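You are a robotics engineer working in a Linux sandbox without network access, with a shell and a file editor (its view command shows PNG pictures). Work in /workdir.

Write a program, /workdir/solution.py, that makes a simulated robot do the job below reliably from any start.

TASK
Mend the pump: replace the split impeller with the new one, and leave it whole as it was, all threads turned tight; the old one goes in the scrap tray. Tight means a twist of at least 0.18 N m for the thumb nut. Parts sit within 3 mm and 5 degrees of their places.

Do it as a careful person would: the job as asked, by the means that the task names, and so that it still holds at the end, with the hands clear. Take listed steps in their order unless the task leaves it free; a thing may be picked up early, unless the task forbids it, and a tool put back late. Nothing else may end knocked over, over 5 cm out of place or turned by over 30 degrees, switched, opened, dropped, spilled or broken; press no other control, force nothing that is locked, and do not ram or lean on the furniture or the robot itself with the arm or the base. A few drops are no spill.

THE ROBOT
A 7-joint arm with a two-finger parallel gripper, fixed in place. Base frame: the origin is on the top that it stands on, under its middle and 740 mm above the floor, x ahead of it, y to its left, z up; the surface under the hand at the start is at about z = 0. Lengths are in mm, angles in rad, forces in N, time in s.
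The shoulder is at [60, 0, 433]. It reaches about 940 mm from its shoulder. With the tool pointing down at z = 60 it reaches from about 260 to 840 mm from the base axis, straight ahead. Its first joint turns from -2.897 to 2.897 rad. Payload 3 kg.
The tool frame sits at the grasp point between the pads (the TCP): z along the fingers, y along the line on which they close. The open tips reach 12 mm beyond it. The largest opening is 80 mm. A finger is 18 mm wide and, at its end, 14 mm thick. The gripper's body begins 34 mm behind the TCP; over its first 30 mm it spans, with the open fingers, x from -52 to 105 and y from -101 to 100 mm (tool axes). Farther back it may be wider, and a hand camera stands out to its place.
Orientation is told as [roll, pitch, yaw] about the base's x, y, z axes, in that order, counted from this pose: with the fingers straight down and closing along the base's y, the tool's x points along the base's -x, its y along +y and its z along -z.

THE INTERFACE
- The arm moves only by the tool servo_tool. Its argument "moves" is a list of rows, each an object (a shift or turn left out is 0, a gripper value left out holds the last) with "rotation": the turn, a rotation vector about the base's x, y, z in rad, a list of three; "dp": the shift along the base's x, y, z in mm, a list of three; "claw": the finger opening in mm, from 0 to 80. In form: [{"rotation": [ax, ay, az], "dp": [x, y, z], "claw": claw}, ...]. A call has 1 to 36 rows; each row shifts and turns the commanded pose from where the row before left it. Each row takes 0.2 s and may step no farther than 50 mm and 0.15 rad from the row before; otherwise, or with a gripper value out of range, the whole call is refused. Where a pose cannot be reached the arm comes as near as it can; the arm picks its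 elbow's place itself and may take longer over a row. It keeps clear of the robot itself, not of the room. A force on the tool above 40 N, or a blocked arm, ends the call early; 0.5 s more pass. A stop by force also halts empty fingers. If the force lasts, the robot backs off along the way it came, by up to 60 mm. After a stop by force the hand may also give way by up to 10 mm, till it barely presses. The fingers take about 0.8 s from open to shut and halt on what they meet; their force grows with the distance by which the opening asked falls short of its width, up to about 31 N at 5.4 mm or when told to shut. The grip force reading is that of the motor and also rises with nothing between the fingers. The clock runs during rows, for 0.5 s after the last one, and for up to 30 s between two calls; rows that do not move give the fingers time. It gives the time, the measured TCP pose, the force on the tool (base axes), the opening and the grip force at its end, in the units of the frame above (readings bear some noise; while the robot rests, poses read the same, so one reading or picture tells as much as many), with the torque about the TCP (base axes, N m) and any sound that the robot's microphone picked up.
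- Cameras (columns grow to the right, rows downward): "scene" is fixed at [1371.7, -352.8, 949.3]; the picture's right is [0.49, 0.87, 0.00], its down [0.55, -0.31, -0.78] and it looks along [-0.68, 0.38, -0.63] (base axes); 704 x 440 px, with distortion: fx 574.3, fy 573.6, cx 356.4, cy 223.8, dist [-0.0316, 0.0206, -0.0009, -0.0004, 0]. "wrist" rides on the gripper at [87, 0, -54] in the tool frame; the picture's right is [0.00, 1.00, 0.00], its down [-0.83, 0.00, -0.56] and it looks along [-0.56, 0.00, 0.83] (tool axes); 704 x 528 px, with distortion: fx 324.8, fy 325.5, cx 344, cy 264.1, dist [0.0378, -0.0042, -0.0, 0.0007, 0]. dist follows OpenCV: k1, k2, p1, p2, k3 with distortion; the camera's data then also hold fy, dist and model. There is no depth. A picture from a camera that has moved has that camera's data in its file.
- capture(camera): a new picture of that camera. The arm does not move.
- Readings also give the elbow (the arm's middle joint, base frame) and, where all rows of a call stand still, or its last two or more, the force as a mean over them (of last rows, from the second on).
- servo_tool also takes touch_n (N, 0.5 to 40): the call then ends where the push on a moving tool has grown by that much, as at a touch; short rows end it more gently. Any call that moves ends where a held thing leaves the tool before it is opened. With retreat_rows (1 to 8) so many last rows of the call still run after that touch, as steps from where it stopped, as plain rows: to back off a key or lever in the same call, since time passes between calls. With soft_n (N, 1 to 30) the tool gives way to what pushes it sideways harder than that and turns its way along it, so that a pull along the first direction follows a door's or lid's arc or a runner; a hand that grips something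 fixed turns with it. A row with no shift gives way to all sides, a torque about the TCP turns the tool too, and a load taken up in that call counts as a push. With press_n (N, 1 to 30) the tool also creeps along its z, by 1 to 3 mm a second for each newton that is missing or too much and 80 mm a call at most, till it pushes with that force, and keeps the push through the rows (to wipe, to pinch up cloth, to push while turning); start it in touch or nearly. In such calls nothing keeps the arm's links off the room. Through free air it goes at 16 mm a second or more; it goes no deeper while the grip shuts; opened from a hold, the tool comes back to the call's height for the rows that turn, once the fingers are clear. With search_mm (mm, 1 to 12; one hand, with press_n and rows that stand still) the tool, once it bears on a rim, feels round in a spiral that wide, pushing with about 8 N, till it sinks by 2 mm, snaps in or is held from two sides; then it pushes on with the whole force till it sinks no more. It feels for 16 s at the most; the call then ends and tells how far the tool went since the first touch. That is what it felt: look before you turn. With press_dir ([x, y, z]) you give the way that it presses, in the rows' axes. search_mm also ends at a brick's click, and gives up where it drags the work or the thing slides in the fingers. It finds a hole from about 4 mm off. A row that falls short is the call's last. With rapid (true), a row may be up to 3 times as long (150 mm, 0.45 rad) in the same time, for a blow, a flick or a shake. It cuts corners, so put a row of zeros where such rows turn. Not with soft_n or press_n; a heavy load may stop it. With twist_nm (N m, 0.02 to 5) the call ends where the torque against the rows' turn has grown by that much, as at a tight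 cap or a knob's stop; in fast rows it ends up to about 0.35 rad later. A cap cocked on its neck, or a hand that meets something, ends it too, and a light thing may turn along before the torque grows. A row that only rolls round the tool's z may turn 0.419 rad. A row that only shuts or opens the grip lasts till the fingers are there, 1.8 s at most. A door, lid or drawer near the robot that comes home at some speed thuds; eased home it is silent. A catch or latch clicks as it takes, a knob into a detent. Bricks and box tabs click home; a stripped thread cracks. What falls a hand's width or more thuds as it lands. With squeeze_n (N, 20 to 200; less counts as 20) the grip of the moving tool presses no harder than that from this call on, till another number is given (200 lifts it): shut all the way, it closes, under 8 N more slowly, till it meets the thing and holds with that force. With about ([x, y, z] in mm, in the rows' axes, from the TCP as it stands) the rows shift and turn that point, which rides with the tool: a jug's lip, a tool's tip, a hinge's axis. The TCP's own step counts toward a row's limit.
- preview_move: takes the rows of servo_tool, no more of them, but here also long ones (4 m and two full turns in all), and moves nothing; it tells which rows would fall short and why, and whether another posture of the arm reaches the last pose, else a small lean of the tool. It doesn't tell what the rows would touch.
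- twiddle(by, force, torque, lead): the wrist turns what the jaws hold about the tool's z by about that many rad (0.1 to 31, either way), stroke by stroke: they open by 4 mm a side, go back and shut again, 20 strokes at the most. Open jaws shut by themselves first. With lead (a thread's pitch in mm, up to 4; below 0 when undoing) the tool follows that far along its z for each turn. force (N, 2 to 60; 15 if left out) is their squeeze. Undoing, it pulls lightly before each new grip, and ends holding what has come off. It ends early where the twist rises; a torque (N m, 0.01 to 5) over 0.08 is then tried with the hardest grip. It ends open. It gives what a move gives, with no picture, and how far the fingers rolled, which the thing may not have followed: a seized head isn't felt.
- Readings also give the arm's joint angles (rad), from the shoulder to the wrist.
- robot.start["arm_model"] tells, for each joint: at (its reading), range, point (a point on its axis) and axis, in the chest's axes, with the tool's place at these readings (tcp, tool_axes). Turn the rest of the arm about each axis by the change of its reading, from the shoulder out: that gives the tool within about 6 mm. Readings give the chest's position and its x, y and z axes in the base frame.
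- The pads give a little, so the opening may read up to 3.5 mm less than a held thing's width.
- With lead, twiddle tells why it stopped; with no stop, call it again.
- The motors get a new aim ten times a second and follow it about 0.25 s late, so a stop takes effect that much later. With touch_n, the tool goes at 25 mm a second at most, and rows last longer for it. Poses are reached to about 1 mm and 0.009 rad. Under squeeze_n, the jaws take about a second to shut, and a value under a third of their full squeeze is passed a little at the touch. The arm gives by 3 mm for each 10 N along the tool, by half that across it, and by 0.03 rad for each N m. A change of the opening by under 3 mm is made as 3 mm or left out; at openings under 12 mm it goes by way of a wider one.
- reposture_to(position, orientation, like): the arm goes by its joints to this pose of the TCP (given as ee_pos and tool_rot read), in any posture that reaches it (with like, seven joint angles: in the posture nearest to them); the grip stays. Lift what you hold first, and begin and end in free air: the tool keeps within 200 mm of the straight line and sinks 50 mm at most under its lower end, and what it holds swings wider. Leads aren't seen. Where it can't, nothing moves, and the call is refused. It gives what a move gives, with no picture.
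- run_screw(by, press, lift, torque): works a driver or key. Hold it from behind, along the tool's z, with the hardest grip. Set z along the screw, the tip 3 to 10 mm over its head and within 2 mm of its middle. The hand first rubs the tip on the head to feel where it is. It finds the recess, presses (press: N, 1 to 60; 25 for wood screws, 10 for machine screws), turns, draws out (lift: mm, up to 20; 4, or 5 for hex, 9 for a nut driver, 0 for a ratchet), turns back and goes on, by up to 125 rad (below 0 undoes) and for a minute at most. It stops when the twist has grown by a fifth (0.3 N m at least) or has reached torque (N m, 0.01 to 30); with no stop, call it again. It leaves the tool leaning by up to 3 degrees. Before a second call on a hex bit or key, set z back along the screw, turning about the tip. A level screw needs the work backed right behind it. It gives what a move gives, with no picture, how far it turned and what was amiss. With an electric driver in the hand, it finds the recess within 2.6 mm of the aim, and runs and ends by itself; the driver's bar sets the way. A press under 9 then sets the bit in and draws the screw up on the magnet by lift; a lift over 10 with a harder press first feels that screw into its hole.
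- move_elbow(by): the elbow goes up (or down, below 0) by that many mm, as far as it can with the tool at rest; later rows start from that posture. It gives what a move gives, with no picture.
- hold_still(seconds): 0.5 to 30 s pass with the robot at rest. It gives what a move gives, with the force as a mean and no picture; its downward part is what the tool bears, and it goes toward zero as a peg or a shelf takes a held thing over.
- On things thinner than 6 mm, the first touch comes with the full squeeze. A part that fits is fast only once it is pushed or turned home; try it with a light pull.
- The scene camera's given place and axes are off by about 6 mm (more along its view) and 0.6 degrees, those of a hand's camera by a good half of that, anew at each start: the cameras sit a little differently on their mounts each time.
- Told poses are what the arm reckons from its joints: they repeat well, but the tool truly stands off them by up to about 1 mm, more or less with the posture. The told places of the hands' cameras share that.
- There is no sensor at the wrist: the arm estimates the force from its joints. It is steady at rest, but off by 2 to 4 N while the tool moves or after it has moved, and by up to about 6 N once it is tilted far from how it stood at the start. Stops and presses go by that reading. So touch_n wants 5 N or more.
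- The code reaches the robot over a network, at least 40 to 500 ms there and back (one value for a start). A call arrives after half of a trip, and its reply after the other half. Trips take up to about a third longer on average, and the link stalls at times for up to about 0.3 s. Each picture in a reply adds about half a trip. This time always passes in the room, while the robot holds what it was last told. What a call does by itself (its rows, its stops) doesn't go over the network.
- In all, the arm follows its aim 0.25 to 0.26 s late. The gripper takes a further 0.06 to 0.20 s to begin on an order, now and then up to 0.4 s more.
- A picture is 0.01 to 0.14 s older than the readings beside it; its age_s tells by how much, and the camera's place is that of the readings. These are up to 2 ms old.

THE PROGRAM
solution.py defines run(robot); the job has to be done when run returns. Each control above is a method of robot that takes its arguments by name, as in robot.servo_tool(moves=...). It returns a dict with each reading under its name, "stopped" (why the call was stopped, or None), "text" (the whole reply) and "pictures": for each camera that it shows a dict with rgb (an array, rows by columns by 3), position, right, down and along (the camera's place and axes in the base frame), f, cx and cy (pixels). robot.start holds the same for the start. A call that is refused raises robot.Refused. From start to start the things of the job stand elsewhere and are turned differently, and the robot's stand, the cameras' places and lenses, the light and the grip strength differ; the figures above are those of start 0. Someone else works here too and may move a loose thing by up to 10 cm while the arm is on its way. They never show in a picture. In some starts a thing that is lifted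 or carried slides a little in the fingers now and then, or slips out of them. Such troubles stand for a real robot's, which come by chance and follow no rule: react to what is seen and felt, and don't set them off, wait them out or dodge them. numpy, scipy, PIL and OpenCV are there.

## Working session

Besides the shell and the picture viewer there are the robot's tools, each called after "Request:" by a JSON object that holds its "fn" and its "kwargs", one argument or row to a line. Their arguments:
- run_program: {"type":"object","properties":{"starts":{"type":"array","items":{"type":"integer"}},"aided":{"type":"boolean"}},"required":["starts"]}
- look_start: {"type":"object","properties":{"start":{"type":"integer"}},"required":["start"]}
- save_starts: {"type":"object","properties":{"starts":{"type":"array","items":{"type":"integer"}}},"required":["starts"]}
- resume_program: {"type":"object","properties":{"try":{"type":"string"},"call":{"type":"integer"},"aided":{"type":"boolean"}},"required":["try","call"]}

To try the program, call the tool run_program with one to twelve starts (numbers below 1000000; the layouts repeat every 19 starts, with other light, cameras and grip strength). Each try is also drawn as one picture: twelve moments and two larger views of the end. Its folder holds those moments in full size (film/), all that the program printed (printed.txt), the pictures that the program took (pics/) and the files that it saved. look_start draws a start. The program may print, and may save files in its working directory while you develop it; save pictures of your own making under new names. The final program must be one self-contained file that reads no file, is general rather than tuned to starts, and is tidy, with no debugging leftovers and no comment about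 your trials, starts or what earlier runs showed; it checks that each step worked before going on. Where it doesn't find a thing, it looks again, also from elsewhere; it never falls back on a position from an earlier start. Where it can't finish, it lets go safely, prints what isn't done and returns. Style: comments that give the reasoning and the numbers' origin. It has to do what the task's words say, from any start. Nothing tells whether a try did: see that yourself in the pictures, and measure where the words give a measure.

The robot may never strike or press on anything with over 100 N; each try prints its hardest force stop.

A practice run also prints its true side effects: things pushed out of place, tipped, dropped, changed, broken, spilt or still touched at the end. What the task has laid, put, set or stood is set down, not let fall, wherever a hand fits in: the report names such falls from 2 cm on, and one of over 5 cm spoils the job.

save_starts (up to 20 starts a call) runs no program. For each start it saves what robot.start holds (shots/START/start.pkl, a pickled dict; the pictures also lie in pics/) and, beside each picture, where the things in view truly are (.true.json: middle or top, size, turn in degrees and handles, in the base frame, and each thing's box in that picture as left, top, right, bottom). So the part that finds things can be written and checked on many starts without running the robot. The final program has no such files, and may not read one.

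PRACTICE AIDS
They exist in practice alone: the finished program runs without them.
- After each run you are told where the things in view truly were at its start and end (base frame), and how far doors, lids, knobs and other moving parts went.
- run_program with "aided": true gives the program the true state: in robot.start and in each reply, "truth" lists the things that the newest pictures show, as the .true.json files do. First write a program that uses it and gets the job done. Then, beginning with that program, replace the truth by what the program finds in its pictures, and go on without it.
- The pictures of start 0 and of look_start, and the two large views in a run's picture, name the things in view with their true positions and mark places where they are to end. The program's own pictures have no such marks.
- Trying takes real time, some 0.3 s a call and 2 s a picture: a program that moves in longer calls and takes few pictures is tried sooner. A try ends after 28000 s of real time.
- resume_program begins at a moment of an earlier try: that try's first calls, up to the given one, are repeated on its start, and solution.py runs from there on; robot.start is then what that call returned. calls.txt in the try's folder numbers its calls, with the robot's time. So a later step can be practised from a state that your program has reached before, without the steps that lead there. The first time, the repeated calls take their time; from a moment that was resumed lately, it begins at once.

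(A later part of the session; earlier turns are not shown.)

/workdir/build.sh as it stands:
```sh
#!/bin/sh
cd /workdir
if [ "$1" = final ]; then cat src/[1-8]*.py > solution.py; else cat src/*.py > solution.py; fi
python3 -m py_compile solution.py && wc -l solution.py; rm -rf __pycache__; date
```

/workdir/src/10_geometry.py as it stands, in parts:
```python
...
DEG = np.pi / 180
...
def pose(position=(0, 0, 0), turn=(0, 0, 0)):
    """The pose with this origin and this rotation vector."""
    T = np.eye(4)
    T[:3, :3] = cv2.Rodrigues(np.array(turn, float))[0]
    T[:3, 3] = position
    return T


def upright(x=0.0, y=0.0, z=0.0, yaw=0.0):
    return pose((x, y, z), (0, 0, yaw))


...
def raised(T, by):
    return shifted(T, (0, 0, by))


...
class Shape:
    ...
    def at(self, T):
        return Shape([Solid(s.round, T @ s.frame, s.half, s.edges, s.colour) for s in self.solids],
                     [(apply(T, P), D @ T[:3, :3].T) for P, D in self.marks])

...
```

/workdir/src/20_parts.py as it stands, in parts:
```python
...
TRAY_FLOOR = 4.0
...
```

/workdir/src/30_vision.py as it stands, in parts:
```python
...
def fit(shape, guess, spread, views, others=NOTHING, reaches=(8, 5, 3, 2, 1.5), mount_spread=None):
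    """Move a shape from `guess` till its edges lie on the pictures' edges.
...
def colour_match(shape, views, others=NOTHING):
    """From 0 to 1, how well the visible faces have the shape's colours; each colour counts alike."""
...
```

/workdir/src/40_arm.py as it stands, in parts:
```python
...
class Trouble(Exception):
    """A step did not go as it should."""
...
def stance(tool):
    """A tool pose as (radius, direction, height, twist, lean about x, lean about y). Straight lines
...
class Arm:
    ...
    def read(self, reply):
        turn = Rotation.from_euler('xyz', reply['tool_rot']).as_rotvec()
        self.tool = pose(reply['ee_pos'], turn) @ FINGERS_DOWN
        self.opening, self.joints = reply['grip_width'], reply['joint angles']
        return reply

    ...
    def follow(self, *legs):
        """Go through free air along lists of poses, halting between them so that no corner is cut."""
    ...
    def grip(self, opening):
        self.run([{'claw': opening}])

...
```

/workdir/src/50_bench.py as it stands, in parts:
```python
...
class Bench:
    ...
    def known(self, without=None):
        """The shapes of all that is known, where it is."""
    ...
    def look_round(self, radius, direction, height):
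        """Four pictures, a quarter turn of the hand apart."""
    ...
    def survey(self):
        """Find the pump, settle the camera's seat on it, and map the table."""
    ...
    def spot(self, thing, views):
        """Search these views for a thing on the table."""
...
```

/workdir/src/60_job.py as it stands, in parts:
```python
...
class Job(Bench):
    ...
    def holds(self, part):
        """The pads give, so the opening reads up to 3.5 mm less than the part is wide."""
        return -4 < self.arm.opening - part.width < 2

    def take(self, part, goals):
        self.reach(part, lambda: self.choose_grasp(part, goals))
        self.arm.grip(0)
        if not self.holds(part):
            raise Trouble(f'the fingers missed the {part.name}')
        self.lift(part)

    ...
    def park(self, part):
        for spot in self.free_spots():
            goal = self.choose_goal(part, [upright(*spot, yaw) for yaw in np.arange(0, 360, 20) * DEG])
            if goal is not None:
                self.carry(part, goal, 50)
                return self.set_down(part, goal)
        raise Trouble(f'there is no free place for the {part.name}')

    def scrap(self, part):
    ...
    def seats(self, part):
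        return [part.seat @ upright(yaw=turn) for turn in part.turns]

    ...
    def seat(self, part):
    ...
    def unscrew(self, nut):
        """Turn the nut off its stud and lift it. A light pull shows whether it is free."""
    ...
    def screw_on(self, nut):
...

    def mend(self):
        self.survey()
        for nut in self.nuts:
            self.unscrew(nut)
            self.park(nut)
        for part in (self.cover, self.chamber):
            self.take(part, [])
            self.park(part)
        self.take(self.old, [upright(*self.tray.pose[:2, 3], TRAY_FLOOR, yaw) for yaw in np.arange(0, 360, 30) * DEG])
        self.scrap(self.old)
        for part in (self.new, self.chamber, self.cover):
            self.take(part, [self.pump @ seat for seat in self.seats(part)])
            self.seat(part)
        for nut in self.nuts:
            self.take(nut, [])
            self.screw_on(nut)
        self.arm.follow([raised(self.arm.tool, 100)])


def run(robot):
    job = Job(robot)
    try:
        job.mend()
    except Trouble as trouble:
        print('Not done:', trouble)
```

View /workdir/runs/017_start0/film.png

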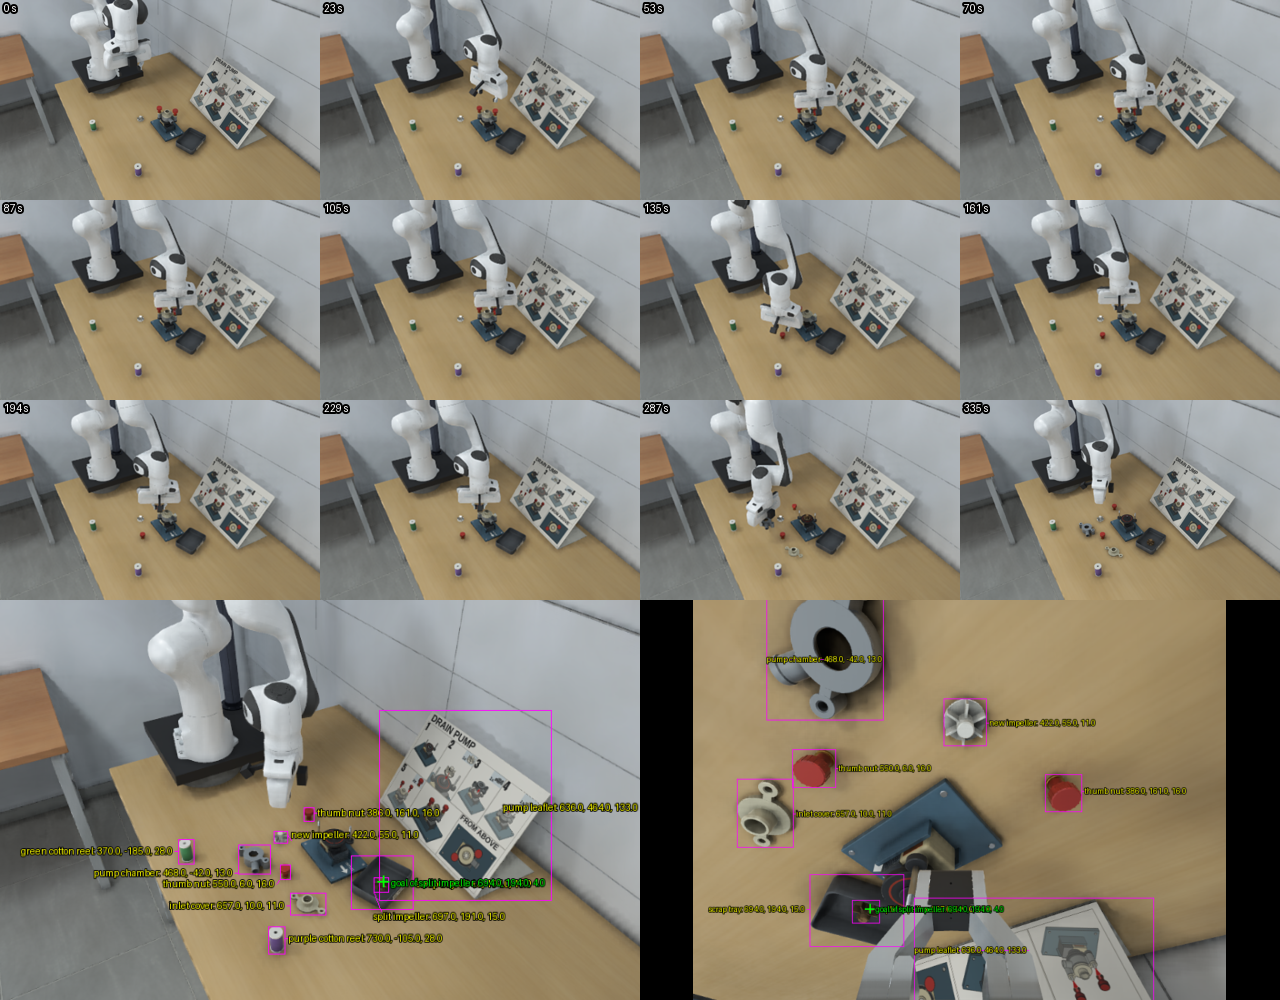

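```bash
cd /workdir && cut -c1-200 runs/017_start0/log.txt | head -150; cat runs/017_start0/printed.txt; tail -3 runs/017_start0/calls.txt
```

```text
mend() call 0 t 0
  survey() call 0 t 0
    >1  3 [ 0.   0.  16.2]  -> [485.2, -6.9, 379.9] [0.002, 0.0, -0.003] w 79.9 F [-1.5, -0.2, 0.7] Mz 0.04 q3 -0.005 q7 -0.014
    >2  13 [ -2.  130.9   0.1]  -> [483.4, 123.7, 380.0] [0.004, 0.0, -1.262] w 79.9 F [-0.2, -1.0, 0.5] Mz 0.1 q3 0.328 q7 1.463
    LOOK 1 (call 3) T: thumb nut [522.0, 117.0] z [102.0, 134.0] yaw 0.0 tilt 0
    >4  15 [-0.2  0.3  0. ]  -> [483.1, 124.1, 379.7] [-0.007, 0.003, 0.281] w 79.9 F [0.1, -0.9, 0.2] Mz 0.06 q3 0.148 q7 -0.023
    LOOK 2 (call 5) T: thumb nut [522.0, 117.0] z [102.0, 134.0] yaw 0.0 tilt 0
    >6  15 [ 0.1 -0.1  0.3]  -> [483.2, 123.9, 379.7] [0.002, 0.0, 1.859] w 79.9 F [0.8, 0.8, 0.2] Mz 0.12 q3 -0.035 q7 -1.566
    LOOK 3 (call 7) T: thumb nut [522.0, 117.0] z [102.0, 134.0] yaw 0.0 tilt 0
    >8  15 [-0.   0.1  0.3]  -> [483.3, 123.7, 379.8] [0.002, 0.004, -2.895] w 79.9 F [0.4, -0.4, 0.3] Mz 0.02 q3 -0.208 q7 -3.049
    LOOK 4 (call 9) T: thumb nut [522.0, 117.0] z [102.0, 134.0] yaw 0.0 tilt 0
    find_pump([4]) call 9 t 15.8
        ~fit 0.86 moved [-1.   0.8 -0.2] [ 0.1  0.  -0.1]
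      calibrate(([550.6 145.    0. ] yaw 0.1 tilt 0.0)) -> 0.86
    >10  8 [  66.3   22.1 -164.8]  -> [549.1, 145.6, 215.3] [0.002, -0.009, -2.897] w 79.9 F [-0.4, 0.0, -0.1] Mz -0.06 q3 -0.183 q7 -3.164
    LOOK 5 (call 11) T: thumb nut [522.0, 117.0] z [102.0, 134.0] yaw 0.0 tilt 0
    >12  15 [ 0.5  0.2 -0.3]  -> [549.6, 145.8, 215.0] [0.0, 0.002, 1.857] w 79.9 F [0.1, 0.7, 1.0] Mz 0.16 q3 -0.41 q7 -1.728
    LOOK 6 (call 13) T: thumb nut [578.0, 173.0] z [102.0, 134.0] yaw 0.0 tilt 0
    >14  15 [ 0. -0.  0.]  -> [549.2, 146.0, 215.2] [-0.005, -0.002, 0.29] w 79.9 F [1.7, -0.5, 0.6] Mz -0.05 q3 -0.695 q7 -0.297
    LOOK 7 (call 15) T: thumb nut [578.0, 173.0] z [102.0, 134.0] yaw 0.0 tilt 0
    >16  15 [ 0.4 -0.2 -0.2]  -> [549.3, 146.3, 214.5] [0.003, 0.007, -1.264] w 79.9 F [0.8, 0.6, 0.5] Mz 0.11 q3 -0.942 q7 1.077
    LOOK 8 (call 17) T: thumb nut [578.0, 173.0] z [102.0, 134.0] yaw 0.0 tilt 0
      ~fit 0.86 moved [ 0.2 -0.8 -0.1] [-0.  -0.  -0.6]
      ~fit 0.78 moved [ 0.2 -0.8 -0.1] [-0.  -0.  -0.6]
    calibrate(([549.6 145.8  -0.2] yaw 0.1 tilt 0.1,[549.6 145.8  -0.2] yaw -179.9 tilt 0.1)) -> 0.86
    ~fit 0.95 moved [1.  2.  3.1] [-1.  -0.  -0.1]
      ~find 0.47 [694.6 192.7  -1. ] yaw 112.1 tilt 1.1
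    spot(scrap tray) -> True
      ~find 0.40 [420.4  58.1  -0.7] yaw 51.9 tilt 0.2
    spot(new impeller) -> True
  unscrew(thumb nut) call 17 t 30.6
    swing(thumb nut) -> (-0.82,2.39)
    reach(thumb nut, .) call 17 t 30.6
      >18  1 [0. 0. 0.]  -> [549.3, 146.3, 214.5] [0.003, 0.007, -1.264] w 43.0 F [0.8, 0.8, 0.5] Mz 0.11 q3 -0.942 q7 1.077
      >19  12 [ 29.1  26.5 -38.2]  -> [578.0, 172.4, 177.0] [-0.002, -0.004, -0.489] w 43.0 F [0.0, -0.8, 0.6] Mz 0.28 q3 -0.698 q7 0.36
      LOOK 9 (call 20) T: thumb nut [578.0, 173.0] z [102.0, 134.0] yaw 0.0 tilt 0
      ~fit 0.81 moved [-0.3  0.  -0.1] [ 0. -0. -0.]
      >21  3 [  0.    0.4 -15.8]  -> [578.1, 172.4, 161.2] [0.005, -0.002, -0.495] w 43.0 F [-1.1, 0.4, -1.1] Mz 0.07 q3 -0.658 q7 0.337
      >22  8 [ -0.1   0.4 -30. ] {'touch_n': 12} -> [578.9, 172.7, 130.5] [-0.003, -0.002, -0.496] w 43.0 F [-0.1, -0.7, -0.2] Mz 0.18 q3 -0.595 q7 0.311
      LOOK 10 (call 23) T: thumb nut [578.0, 173.0] z [102.0, 134.0] yaw 0.0 tilt 0
      ~fit 0.76 moved [ 0.1 -0.2  0.3] [-0.  -0.   0.1]
      >24  3 [-0.9 -0.1  1. ]  -> [577.7, 173.1, 131.5] [-0.003, -0.002, -0.487] w 43.0 F [-0.2, -0.1, -0.3] Mz 0.02 q3 -0.595 q7 0.305
      >25  3 [ 0.3 -0.5  0. ]  -> [578.0, 172.1, 131.4] [0.005, -0.002, -0.495] w 43.0 F [-0.1, 0.4, -0.3] Mz 0.08 q3 -0.59 q7 0.3
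      >26  3 [0.  0.5 0.1]  -> [577.9, 172.2, 131.4] [0.005, -0.002, -0.495] w 43.0 F [0.2, 0.6, -0.4] Mz 0.08 q3 -0.59 q7 0.3
      >27  10 [0.2 0.4 0.6]  -> [578.5, 173.1, 132.0] [-0.002, 0.007, 2.718] w 24.7 F [1.2, -2.5, 0.9] Mz -0.04 q3 -0.019 q7 -2.407
    stroke(thumb nut) -> (3.21,False)
      >28  10 [0. 0. 0.]  -> [577.5, 173.3, 133.0] [-0.002, 0.009, -0.505] w 42.7 F [0.0, 0.4, -1.1] Mz 0.0 q3 -0.595 q7 0.319
      >29  10 [ 0.6 -0.7 -0.5]  -> [578.2, 173.0, 132.2] [-0.002, -0.002, 2.716] w 24.7 F [-5.2, 0.3, 1.3] Mz 0.23 q3 -0.012 q7 -2.412
    stroke(thumb nut) -> (3.21,False)
      >30  10 [0. 0. 0.]  -> [578.4, 172.3, 132.5] [0.0, -0.002, -0.503] w 42.7 F [-0.6, -1.7, -0.2] Mz 0.04 q3 -0.609 q7 0.307
      >31  10 [-0.3  0.3  0.5]  -> [578.3, 173.1, 132.6] [0.0, -0.002, 2.712] w 25.0 F [1.2, -0.6, -2.3] Mz -0.04 q3 -0.021 q7 -2.412
    stroke(thumb nut) -> (3.20,False)
      >32  10 [0. 0. 0.]  -> [578.1, 173.0, 132.7] [-0.003, 0.0, -0.503] w 43.0 F [-0.3, 1.4, 1.1] Mz 0.18 q3 -0.599 q7 0.319
      >33  10 [-0.  -0.4  0.8]  -> [577.7, 173.0, 133.6] [-0.003, 0.002, 2.717] w 25.0 F [-1.7, 3.1, 1.5] Mz 0.05 q3 -0.01 q7 -2.409
    stroke(thumb nut) -> (3.21,False)
      >34  10 [0. 0. 0.]  -> [578.3, 172.7, 134.0] [-0.003, 0.001, -0.499] w 43.0 F [-1.1, -0.1, -0.3] Mz 0.15 q3 -0.606 q7 0.314
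      >35  10 [-0.2 -0.1  0.1]  -> [578.2, 173.0, 134.2] [0.003, 0.0, 2.718] w 25.0 F [2.0, 3.4, -2.1] Mz 0.17 q3 -0.035 q7 -2.419
    stroke(thumb nut) -> (3.21,False)
      >36  10 [0. 0. 0.]  -> [578.2, 171.4, 135.4] [0.002, -0.002, -0.506] w 43.0 F [0.0, -0.9, 0.2] Mz -0.22 q3 -0.621 q7 0.302
      >37  10 [-0.1  1.2 -0.8]  -> [579.3, 172.6, 133.5] [0.002, 0.002, 2.723] w 25.0 F [2.4, -3.4, 0.8] Mz 0.0 q3 -0.033 q7 -2.426
    stroke(thumb nut) -> (3.22,False)
      >38  10 [0. 0. 0.]  -> [577.9, 173.6, 134.1] [0.004, -0.002, -0.51] w 43.0 F [-0.3, -1.9, 1.1] Mz 0.16 q3 -0.618 q7 0.307
      >39  10 [ 0.2 -1.   1. ]  -> [578.1, 172.9, 135.5] [-0.005, -0.001, 2.719] w 24.7 F [-1.6, 0.4, 0.0] Mz 0.07 q3 -0.028 q7 -2.433
    stroke(thumb nut) -> (3.21,False)
      >40  10 [0. 0. 0.]  -> [578.1, 172.5, 135.6] [-0.002, -0.002, -0.504] w 42.7 F [-0.5, -0.7, -1.1] Mz 0.05 q3 -0.627 q7 0.305
      >41  10 [-0.   0.1 -0. ]  -> [578.2, 173.0, 135.3] [0.0, 0.005, 2.716] w 24.7 F [1.7, -2.6, -2.0] Mz 0.13 q3 -0.037 q7 -2.421
    stroke(thumb nut) -> (3.21,False)
      >42  10 [0. 0. 0.]  -> [577.9, 172.4, 135.9] [0.0, 0.007, -0.499] w 42.7 F [-1.1, -0.8, -0.2] Mz 0.22 q3 -0.62 q7 0.3
      >43  10 [0.2 0.2 0.2]  -> [578.3, 172.9, 135.9] [0.0, 0.0, 2.712] w 25.0 F [0.2, -0.6, -0.2] Mz 0.01 q3 -0.04 q7 -2.426
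    stroke(thumb nut) -> (3.21,False)
      >44  10 [0. 0. 0.]  -> [578.4, 172.7, 136.2] [-0.003, 0.0, -0.499] w 43.0 F [-0.5, -0.3, -0.6] Mz 0.17 q3 -0.621 q7 0.309
      >45  10 [-0.3 -0.1  0.4]  -> [578.2, 173.0, 136.3] [0.0, 0.0, 2.714] w 24.7 F [-0.8, -1.8, -1.4] Mz 0.16 q3 -0.045 q7 -2.435
    stroke(thumb nut) -> (3.21,False)
      >46  10 [0. 0. 0.]  -> [578.0, 172.7, 137.0] [0.0, -0.002, -0.506] w 42.7 F [-0.7, -1.5, -0.8] Mz 0.19 q3 -0.634 q7 0.305
      >47  10 [ 0.1 -0.1  0.1]  -> [578.4, 172.9, 137.2] [0.0, 0.0, 2.722] w 25.0 F [-0.5, 0.3, -0.6] Mz 0.03 q3 -0.04 q7 -2.438
    stroke(thumb nut) -> (3.22,False)
      >48  10 [0. 0. 0.]  -> [578.8, 173.4, 137.6] [0.003, 0.002, -0.501] w 43.0 F [0.0, 0.4, 0.7] Mz 0.11 q3 -0.634 q7 0.297
      >49  10 [-0.7 -0.8  0. ]  -> [578.6, 172.3, 138.2] [-0.005, -0.004, 2.714] w 25.0 F [1.2, 1.1, -1.2] Mz 0.0 q3 -0.044 q7 -2.447
    stroke(thumb nut) -> (3.21,False)
      >50  10 [0. 0. 0.]  -> [577.5, 172.0, 137.7] [-0.004, -0.004, -0.506] w 43.0 F [-0.2, -1.8, -0.3] Mz 0.06 q3 -0.641 q7 0.305
      >51  10 [0.6 0.6 0.3]  -> [578.3, 172.9, 137.9] [-0.002, 0.002, 2.716] w 24.7 F [-1.0, -0.4, -0.2] Mz 0.11 q3 -0.054 q7 -2.442
    stroke(thumb nut) -> (3.21,False)
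    >52  3 [0. 0. 6.] {'touch_n': 12} -> [577.5, 172.4, 143.9] [0.0, 0.0, 2.712] w 24.7 F [-1.3, -1.5, -0.2] Mz 0.1 q3 -0.056 q7 -2.438
    >53  2 [0. 0. 8.] {'touch_n': 16} -> [578.0, 172.3, 152.7] [-0.002, 0.002, 2.712] w 24.7 F [-0.9, -1.8, -1.6] Mz -0.04 q3 -0.058 q7 -2.436
  park(thumb nut) call 53 t 124.3
    choose_goal(thumb nut) -> [550.   5.   0.] yaw 20.0 tilt 0.0
    carry(thumb nut, [550.   5.   0.] yaw 20.0 tilt 0.0, 50) call 53 t 124.3
      >54  13 [ -27.6 -167.1  -72.8]  -> [550.4, 5.1, 79.6] [0.007, 0.005, 2.293] w 24.7 F [-1.6, -1.4, -0.2] Mz 0.02 q3 -0.098 q7 -2.452
      LOOK 11 (call 55) T: thumb nut [550.0, 5.0] z [49.0, 82.0] yaw -155.0 tilt 1
        ~fit 0.81 moved [ 0.   0.1 -0.4] [ 0.3  0.5 -0. ]
      match(thumb nut) -> [550.    4.8  49.3] yaw 20.2 tilt 0.7
      IN HAND [-0.2  0.3 30.3] change [-0.  -0.1  0.4] [-0.1 -0.5 -0. ]
    set_down(thumb nut, [550.   5.   0.] yaw 20.0 tilt 0.0) call 55 t 127.9
      >56  3 [ -0.3   0.2 -35.3]  -> [550.5, 5.5, 44.7] [-0.009, 0.009, 2.285] w 24.7 F [-0.3, -0.3, 1.4] Mz 0.01 q3 -0.051 q7 -2.461
      >57  7 [ -0.4  -0.2 -15.4] {'touch_n': 12} -> [549.8, 5.5, 29.8] [-0.002, 0.012, 2.293] w 24.7 F [0.4, -0.5, 6.1] Mz 0.11 q3 -0.051 q7 -2.459
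      let_go(thumb nut) call 57 t 131.2
        >58  1 [0. 0. 0.]  -> [549.7, 5.4, 28.7] [0.0, 0.012, 2.293] w 42.7 F [0.7, -0.3, 2.6] Mz 0.04 q3 -0.051 q7 -2.459
        >59  4 [ 0.  0. 45.]  -> [549.1, 5.9, 73.7] [-0.002, 0.012, 2.293] w 42.7 F [-0.5, -0.5, 0.3] Mz -0.02 q3 -0.093 q7 -2.466
        LOOK 12 (call 60) T: thumb nut [550.0, 6.0] z [0.0, 32.0] yaw -155.0 tilt 0
        ~fit 0.90 moved [-0.1  0.2 -0. ] [ 0.1  0.1 -0. ]
      match(thumb nut) -> [549.6   5.4  -0.5] yaw 20.2 tilt 0.0
  unscrew(thumb nut) call 60 t 133.6
    swing(thumb nut) -> (-0.82,2.39)
    reach(thumb nut, .) call 60 t 133.6
      >61  1 [0. 0. 0.]  -> [549.1, 5.8, 73.7] [-0.002, 0.012, 2.293] w 42.7 F [-0.5, -0.6, 0.4] Mz -0.01 q3 -0.093 q7 -2.466
      >62  30 [-28.1 110.7 102.7]  -> [521.6, 116.4, 176.6] [0.0, 0.0, -0.567] w 42.7 F [-0.4, 0.1, -0.1] Mz 0.04 q3 -0.696 q7 0.38
      LOOK 13 (call 63) T: thumb nut [522.0, 117.0] z [102.0, 134.0] yaw 0.0 tilt 0
      ~fit 0.85 moved [ 0.6 -0.3  0.3] [ 0.  0. -0.]
      >64  3 [  0.   -0.2 -14.9]  -> [521.2, 116.0, 161.0] [0.0, 0.0, -0.567] w 42.7 F [-0.6, -1.1, 0.2] Mz 0.06 q3 -0.642 q7 0.34
      >65  3 [0.4 0.2 0.7]  -> [521.9, 116.6, 162.3] [0.0, 0.0, -0.567] w 42.7 F [0.0, -1.6, -0.3] Mz 0.08 q3 -0.644 q7 0.344
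      >66  3 [-0.3 -0.4 -0.6]  -> [521.4, 115.8, 162.1] [0.0, 0.0, -0.567] w 42.7 F [-0.5, -0.7, 0.1] Mz -0.01 q3 -0.644 q7 0.342
      >67  8 [  0.2   0.4 -30.4] {'touch_n': 12} -> [521.9, 116.6, 131.5] [0.0, 0.0, -0.574] w 42.7 F [1.0, -0.8, -1.2] Mz -0.01 q3 -0.545 q7 0.283
      LOOK 14 (call 68) T: thumb nut [522.0, 117.0] z [102.0, 134.0] yaw 0.0 tilt 0
      ~fit 0.79 moved [-0.   0.1  0.3] [-0.   0.   0.1]
      >69  3 [-0.2 -0.2  0.5]  -> [521.9, 116.6, 131.6] [0.0, 0.0, -0.567] w 42.7 F [0.6, -1.5, -0.8] Mz 0.23 q3 -0.543 q7 0.274
      >70  3 [-0.2 -0.2  0.4]  -> [521.3, 116.0, 132.5] [0.0, 0.0, -0.567] w 42.7 F [1.1, -0.7, -1.2] Mz 0.18 q3 -0.546 q7 0.276
      >71  3 [ 0.4  0.4 -0.5]  -> [521.8, 116.5, 131.4] [0.0, 0.0, -0.567] w 42.7 F [1.5, -1.0, -0.3] Mz 0.36 q3 -0.543 q7 0.276
      >72  10 [-0.1 -0.1  1.1]  -> [521.7, 116.3, 132.8] [-0.002, 0.0, 2.639] w 24.7 F [0.0, -1.4, 0.1] Mz 0.13 q3 0.021 q7 -2.37
    stroke(thumb nut) -> (3.21,False)
      >73  10 [0. 0. 0.]  -> [521.3, 116.3, 133.1] [0.0, 0.002, -0.579] w 42.7 F [0.7, -0.7, 0.5] Mz 0.12 q3 -0.559 q7 0.281
      >74  10 [ 0.4  0.1 -0.1]  -> [521.9, 116.1, 132.6] [0.004, 0.004, 2.637] w 25.0 F [0.6, -0.5, -0.4] Mz 0.07 q3 0.014 q7 -2.361
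    stroke(thumb nut) -> (3.21,False)
      >75  10 [0. 0. 0.]  -> [522.0, 116.3, 133.1] [0.0, 0.0, -0.571] w 43.0 F [-1.0, -1.6, -0.2] Mz 0.17 q3 -0.548 q7 0.279
      >76  10 [-0.3  0.1  0.5]  -> [522.3, 115.9, 133.7] [-0.002, 0.002, 2.642] w 24.7 F [1.2, -4.7, 0.1] Mz 0.13 q3 0.021 q7 -2.372
    stroke(thumb nut) -> (3.21,False)
      >77  10 [0. 0. 0.]  -> [521.4, 116.7, 134.0] [0.005, 0.0, -0.585] w 42.7 F [0.7, 0.1, -0.5] Mz 0.15 q3 -0.548 q7 0.286
      >78  10 [ 0.3 -0.3  0.1]  -> [522.1, 116.2, 133.3] [-0.003, 0.0, 2.641] w 25.0 F [0.5, -1.2, -3.1] Mz 0.12 q3 0.033 q7 -2.365
    stroke(thumb nut) -> (3.21,False)
      >79  10 [0. 0. 0.]  -> [521.7, 116.6, 134.4] [-0.002, 0.003, -0.566] w 43.0 F [0.2, 0.0, 0.8] Mz 0.06 q3 -0.55 q7 0.284
      >80  10 [-0.  -0.2  0.2]  -> [521.7, 116.4, 134.7] [-0.002, -0.004, 2.63] w 25.0 F [-0.1, -1.5, -1.0] Mz 0.16 q3 0.038 q7 -2.354
    stroke(thumb nut) -> (3.20,False)
      >81  9 [0. 0. 0.]  -> [522.0, 115.6, 134.7] [0.002, -0.003, -0.576] w 43.0 F [-0.4, -1.8, 0.3] Mz 0.19 q3 -0.55 q7 0.286
      >82  10 [-0.3  0.8  0.4]  -> [522.4, 116.0, 134.9] [-0.007, 0.002, 2.644] w 24.7 F [-0.4, -4.1, -0.2] Mz 0.05 q3 0.038 q7 -2.37
    stroke(thumb nut) -> (3.21,False)
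      >83  10 [0. 0. 0.]  -> [521.0, 116.8, 135.5] [-0.002, 0.002, -0.583] w 42.7 F [-0.7, -0.9, -0.5] Mz 0.1 q3 -0.553 q7 0.304
      >84  10 [ 0.7 -0.4  0.1]  -> [521.4, 116.3, 135.8] [0.0, -0.002, 2.651] w 24.7 F [-2.7, 0.0, 1.2] Mz -0.08 q3 0.037 q7 -2.37
    stroke(thumb nut) -> (3.22,False)
      >85  10 [0. 0. 0.]  -> [522.1, 116.3, 136.6] [0.0, 0.0, -0.585] w 42.7 F [-0.2, -0.1, 0.5] Mz 0.0 q3 -0.553 q7 0.307
      >86  10 [-0.4  0.1 -0.5]  -> [521.8, 116.1, 135.0] [-0.004, 0.0, 2.641] w 25.0 F [-1.5, -1.6, 1.3] Mz -0.02 q3 0.03 q7 -2.368
    stroke(thumb nut) -> (3.21,False)
      >87  10 [0. 0. 0.]  -> [521.6, 116.7, 136.0] [-0.005, -0.002, -0.578] w 43.0 F [-2.1, -0.1, -0.2] Mz -0.02 q3 -0.562 q7 0.304
      >88  10 [ 0.1 -0.3  0.6]  -> [521.5, 116.3, 135.9] [0.003, 0.002, 2.644] w 24.7 F [-1.2, -0.9, -1.8] Mz 0.04 q3 0.019 q7 -2.365
    stroke(thumb nut) -> (3.21,False)
      >89  10 [0. 0. 0.]  -> [522.0, 116.9, 137.0] [0.002, 0.002, -0.58] w 42.7 F [0.1, -1.7, -0.1] Mz -0.01 q3 -0.559 q7 0.295
      >90  10 [-0.3 -0.5  0.1]  -> [522.0, 116.2, 137.1] [0.002, -0.002, 2.646] w 25.0 F [1.5, 0.7, 0.6] Mz 0.1 q3 0.021 q7 -2.379
    stroke(thumb nut) -> (3.21,False)
      >91  10 [0. 0. 0.]  -> [521.4, 115.4, 137.3] [0.005, 0.0, -0.579] w 43.0 F [-1.7, -0.8, 0.4] Mz 0.06 q3 -0.555 q7 0.29
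      >92  10 [0.3 1.  0.3]  -> [521.5, 116.5, 137.3] [-0.002, 0.0, 2.641] w 25.0 F [-1.6, -2.7, 0.8] Mz -0.15 q3 0.031 q7 -2.365
    stroke(thumb nut) -> (3.21,False)
      >93  10 [0. 0. 0.]  -> [522.0, 117.0, 138.1] [-0.005, -0.002, -0.576] w 43.0 F [-1.5, -0.6, 0.5] Mz -0.08 q3 -0.564 q7 0.311
Not done: the arm did not get where it was sent (stopped in row 6: the held thing left the tool; the commanded pose is now the measured one)
170 332.1 s servo_tool
171 333.3 s servo_tool
172 335.3 s servo_tool
```

```bash
cd /workdir && python3 - <<'E'
import re
p='src/60_job.py'; s=open(p).read()
i=s.index('    def mend(self):'); j=s.index('def run(robot):')
s=s[:i]+'''    def take_off(self, part):
        if part.on_pump:
            self.unscrew(part) if part in self.nuts else self.take(part, [])
        if self.held is part:
            self.park(part)

    def throw_out(self, part):
        if self.held is not part:
            self.take(part, [upright(*self.tray.pose[:2, 3], TRAY_FLOOR, yaw) for yaw in np.arange(0, 360, 30) * DEG])
        self.scrap(part)

    def put_on(self, part):
        if self.held is not part:
            self.take(part, [] if part in self.nuts else [self.pump @ seat for seat in self.seats(part)])
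        self.screw_on(part) if part in self.nuts else self.seat(part)

    def recover(self, part):
        arm = self.arm
        if self.held and not self.holds(self.held):
            self.held.pose, self.held = arm.tool @ self.in_hand, None
        if not self.held:
            arm.grip(part.opening)
        arm.follow([raised(arm.tool, max(0, 215 - arm.tool[2, 3]))])
        radius, direction = stance(arm.tool)[:2]
        views = self.look_round(max(radius, 320), direction, 215)
        self.spot(self.tray, views)
        if not self.held:
            T, found, _ = fit(part.shape, self.pump @ part.seat, (1, 1, 3, 0.03, 0.03, 0.05), views, self.known(part))
            if found > 0.6 and colour_match(part.shape.at(T), views, self.known(part)) > 0.3:
                part.pose, part.on_pump = T, True
            elif not self.spot(part, views):
                raise Trouble(f'the {part.name} is lost')

    def persist(self, step, part):
        for _ in range(3):
            try:
                return step(part)
            except Trouble as trouble:
                print(step.__name__, part.name, str(trouble)[:90])
                self.recover(part)
        raise Trouble('gave up')

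    def mend(self):
        self.survey()
        for part in self.nuts + [self.cover, self.chamber]:
            self.persist(self.take_off, part)
        self.persist(self.throw_out, self.old)
        for part in [self.new, self.chamber, self.cover] + self.nuts:
            self.persist(self.put_on, part)
        self.arm.follow([raised(self.arm.tool, 100)])


'''+s[j:]
open(p,'w').write(s)
E
./build.sh
```

```text
1301 solution.py
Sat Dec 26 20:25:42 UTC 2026
```

Request:
{"fn": "run_program", "kwargs": {
  "starts": [0],
  "aided": true
}}

```text
start 0: the program ran to its end; ended at 674 s after 355 calls; force stops 0; side effects: none; picture: runs/018_start0/film.png
truly, at the start (base frame, mm): new impeller middle [421.0, 57.0, 11.0], turned 112.0 degrees; pump chamber middle [557.0, 145.0, 83.0], turned 0.0 degrees; inlet cover middle [550.0, 145.0, 106.0], turned 0.0 degrees; thumb nut middle [578.0, 173.0, 118.0], turned 0.0 degrees; thumb nut middle [522.0, 117.0, 118.0], turned 0.0 degrees; scrap tray top [694.0, 194.0, 4.0], turned 112.0 degrees; green cotton reel middle [370.0, -185.0, 28.0], turned -3.0 degrees; purple cotton reel middle [730.0, -105.0, 28.0], turned -1.0 degrees
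truly, at the end (base frame, mm): new impeller middle [550.0, 145.0, 84.0], turned 121.0 degrees; pump chamber middle [558.0, 145.0, 83.0], turned 0.0 degrees; inlet cover middle [551.0, 146.0, 106.0], turned 0.0 degrees; thumb nut middle [578.0, 173.0, 118.0], turned 175.0 degrees; thumb nut middle [522.0, 117.0, 118.0], turned -156.0 degrees; split impeller middle [695.0, 194.0, 15.0], turned 138.0 degrees; scrap tray top [694.0, 194.0, 4.0], turned 112.0 degrees; scrap tray middle [694.0, 194.0, 15.0], turned 112.0 degrees; purple cotton reel middle [730.0, -105.0, 28.0], turned -1.0 degrees; pump leaflet middle [636.0, 464.0, 133.0], turned -2.0 degrees; green cotton reel middle [370.0, -185.0, 28.0], turned -3.0 degrees
```

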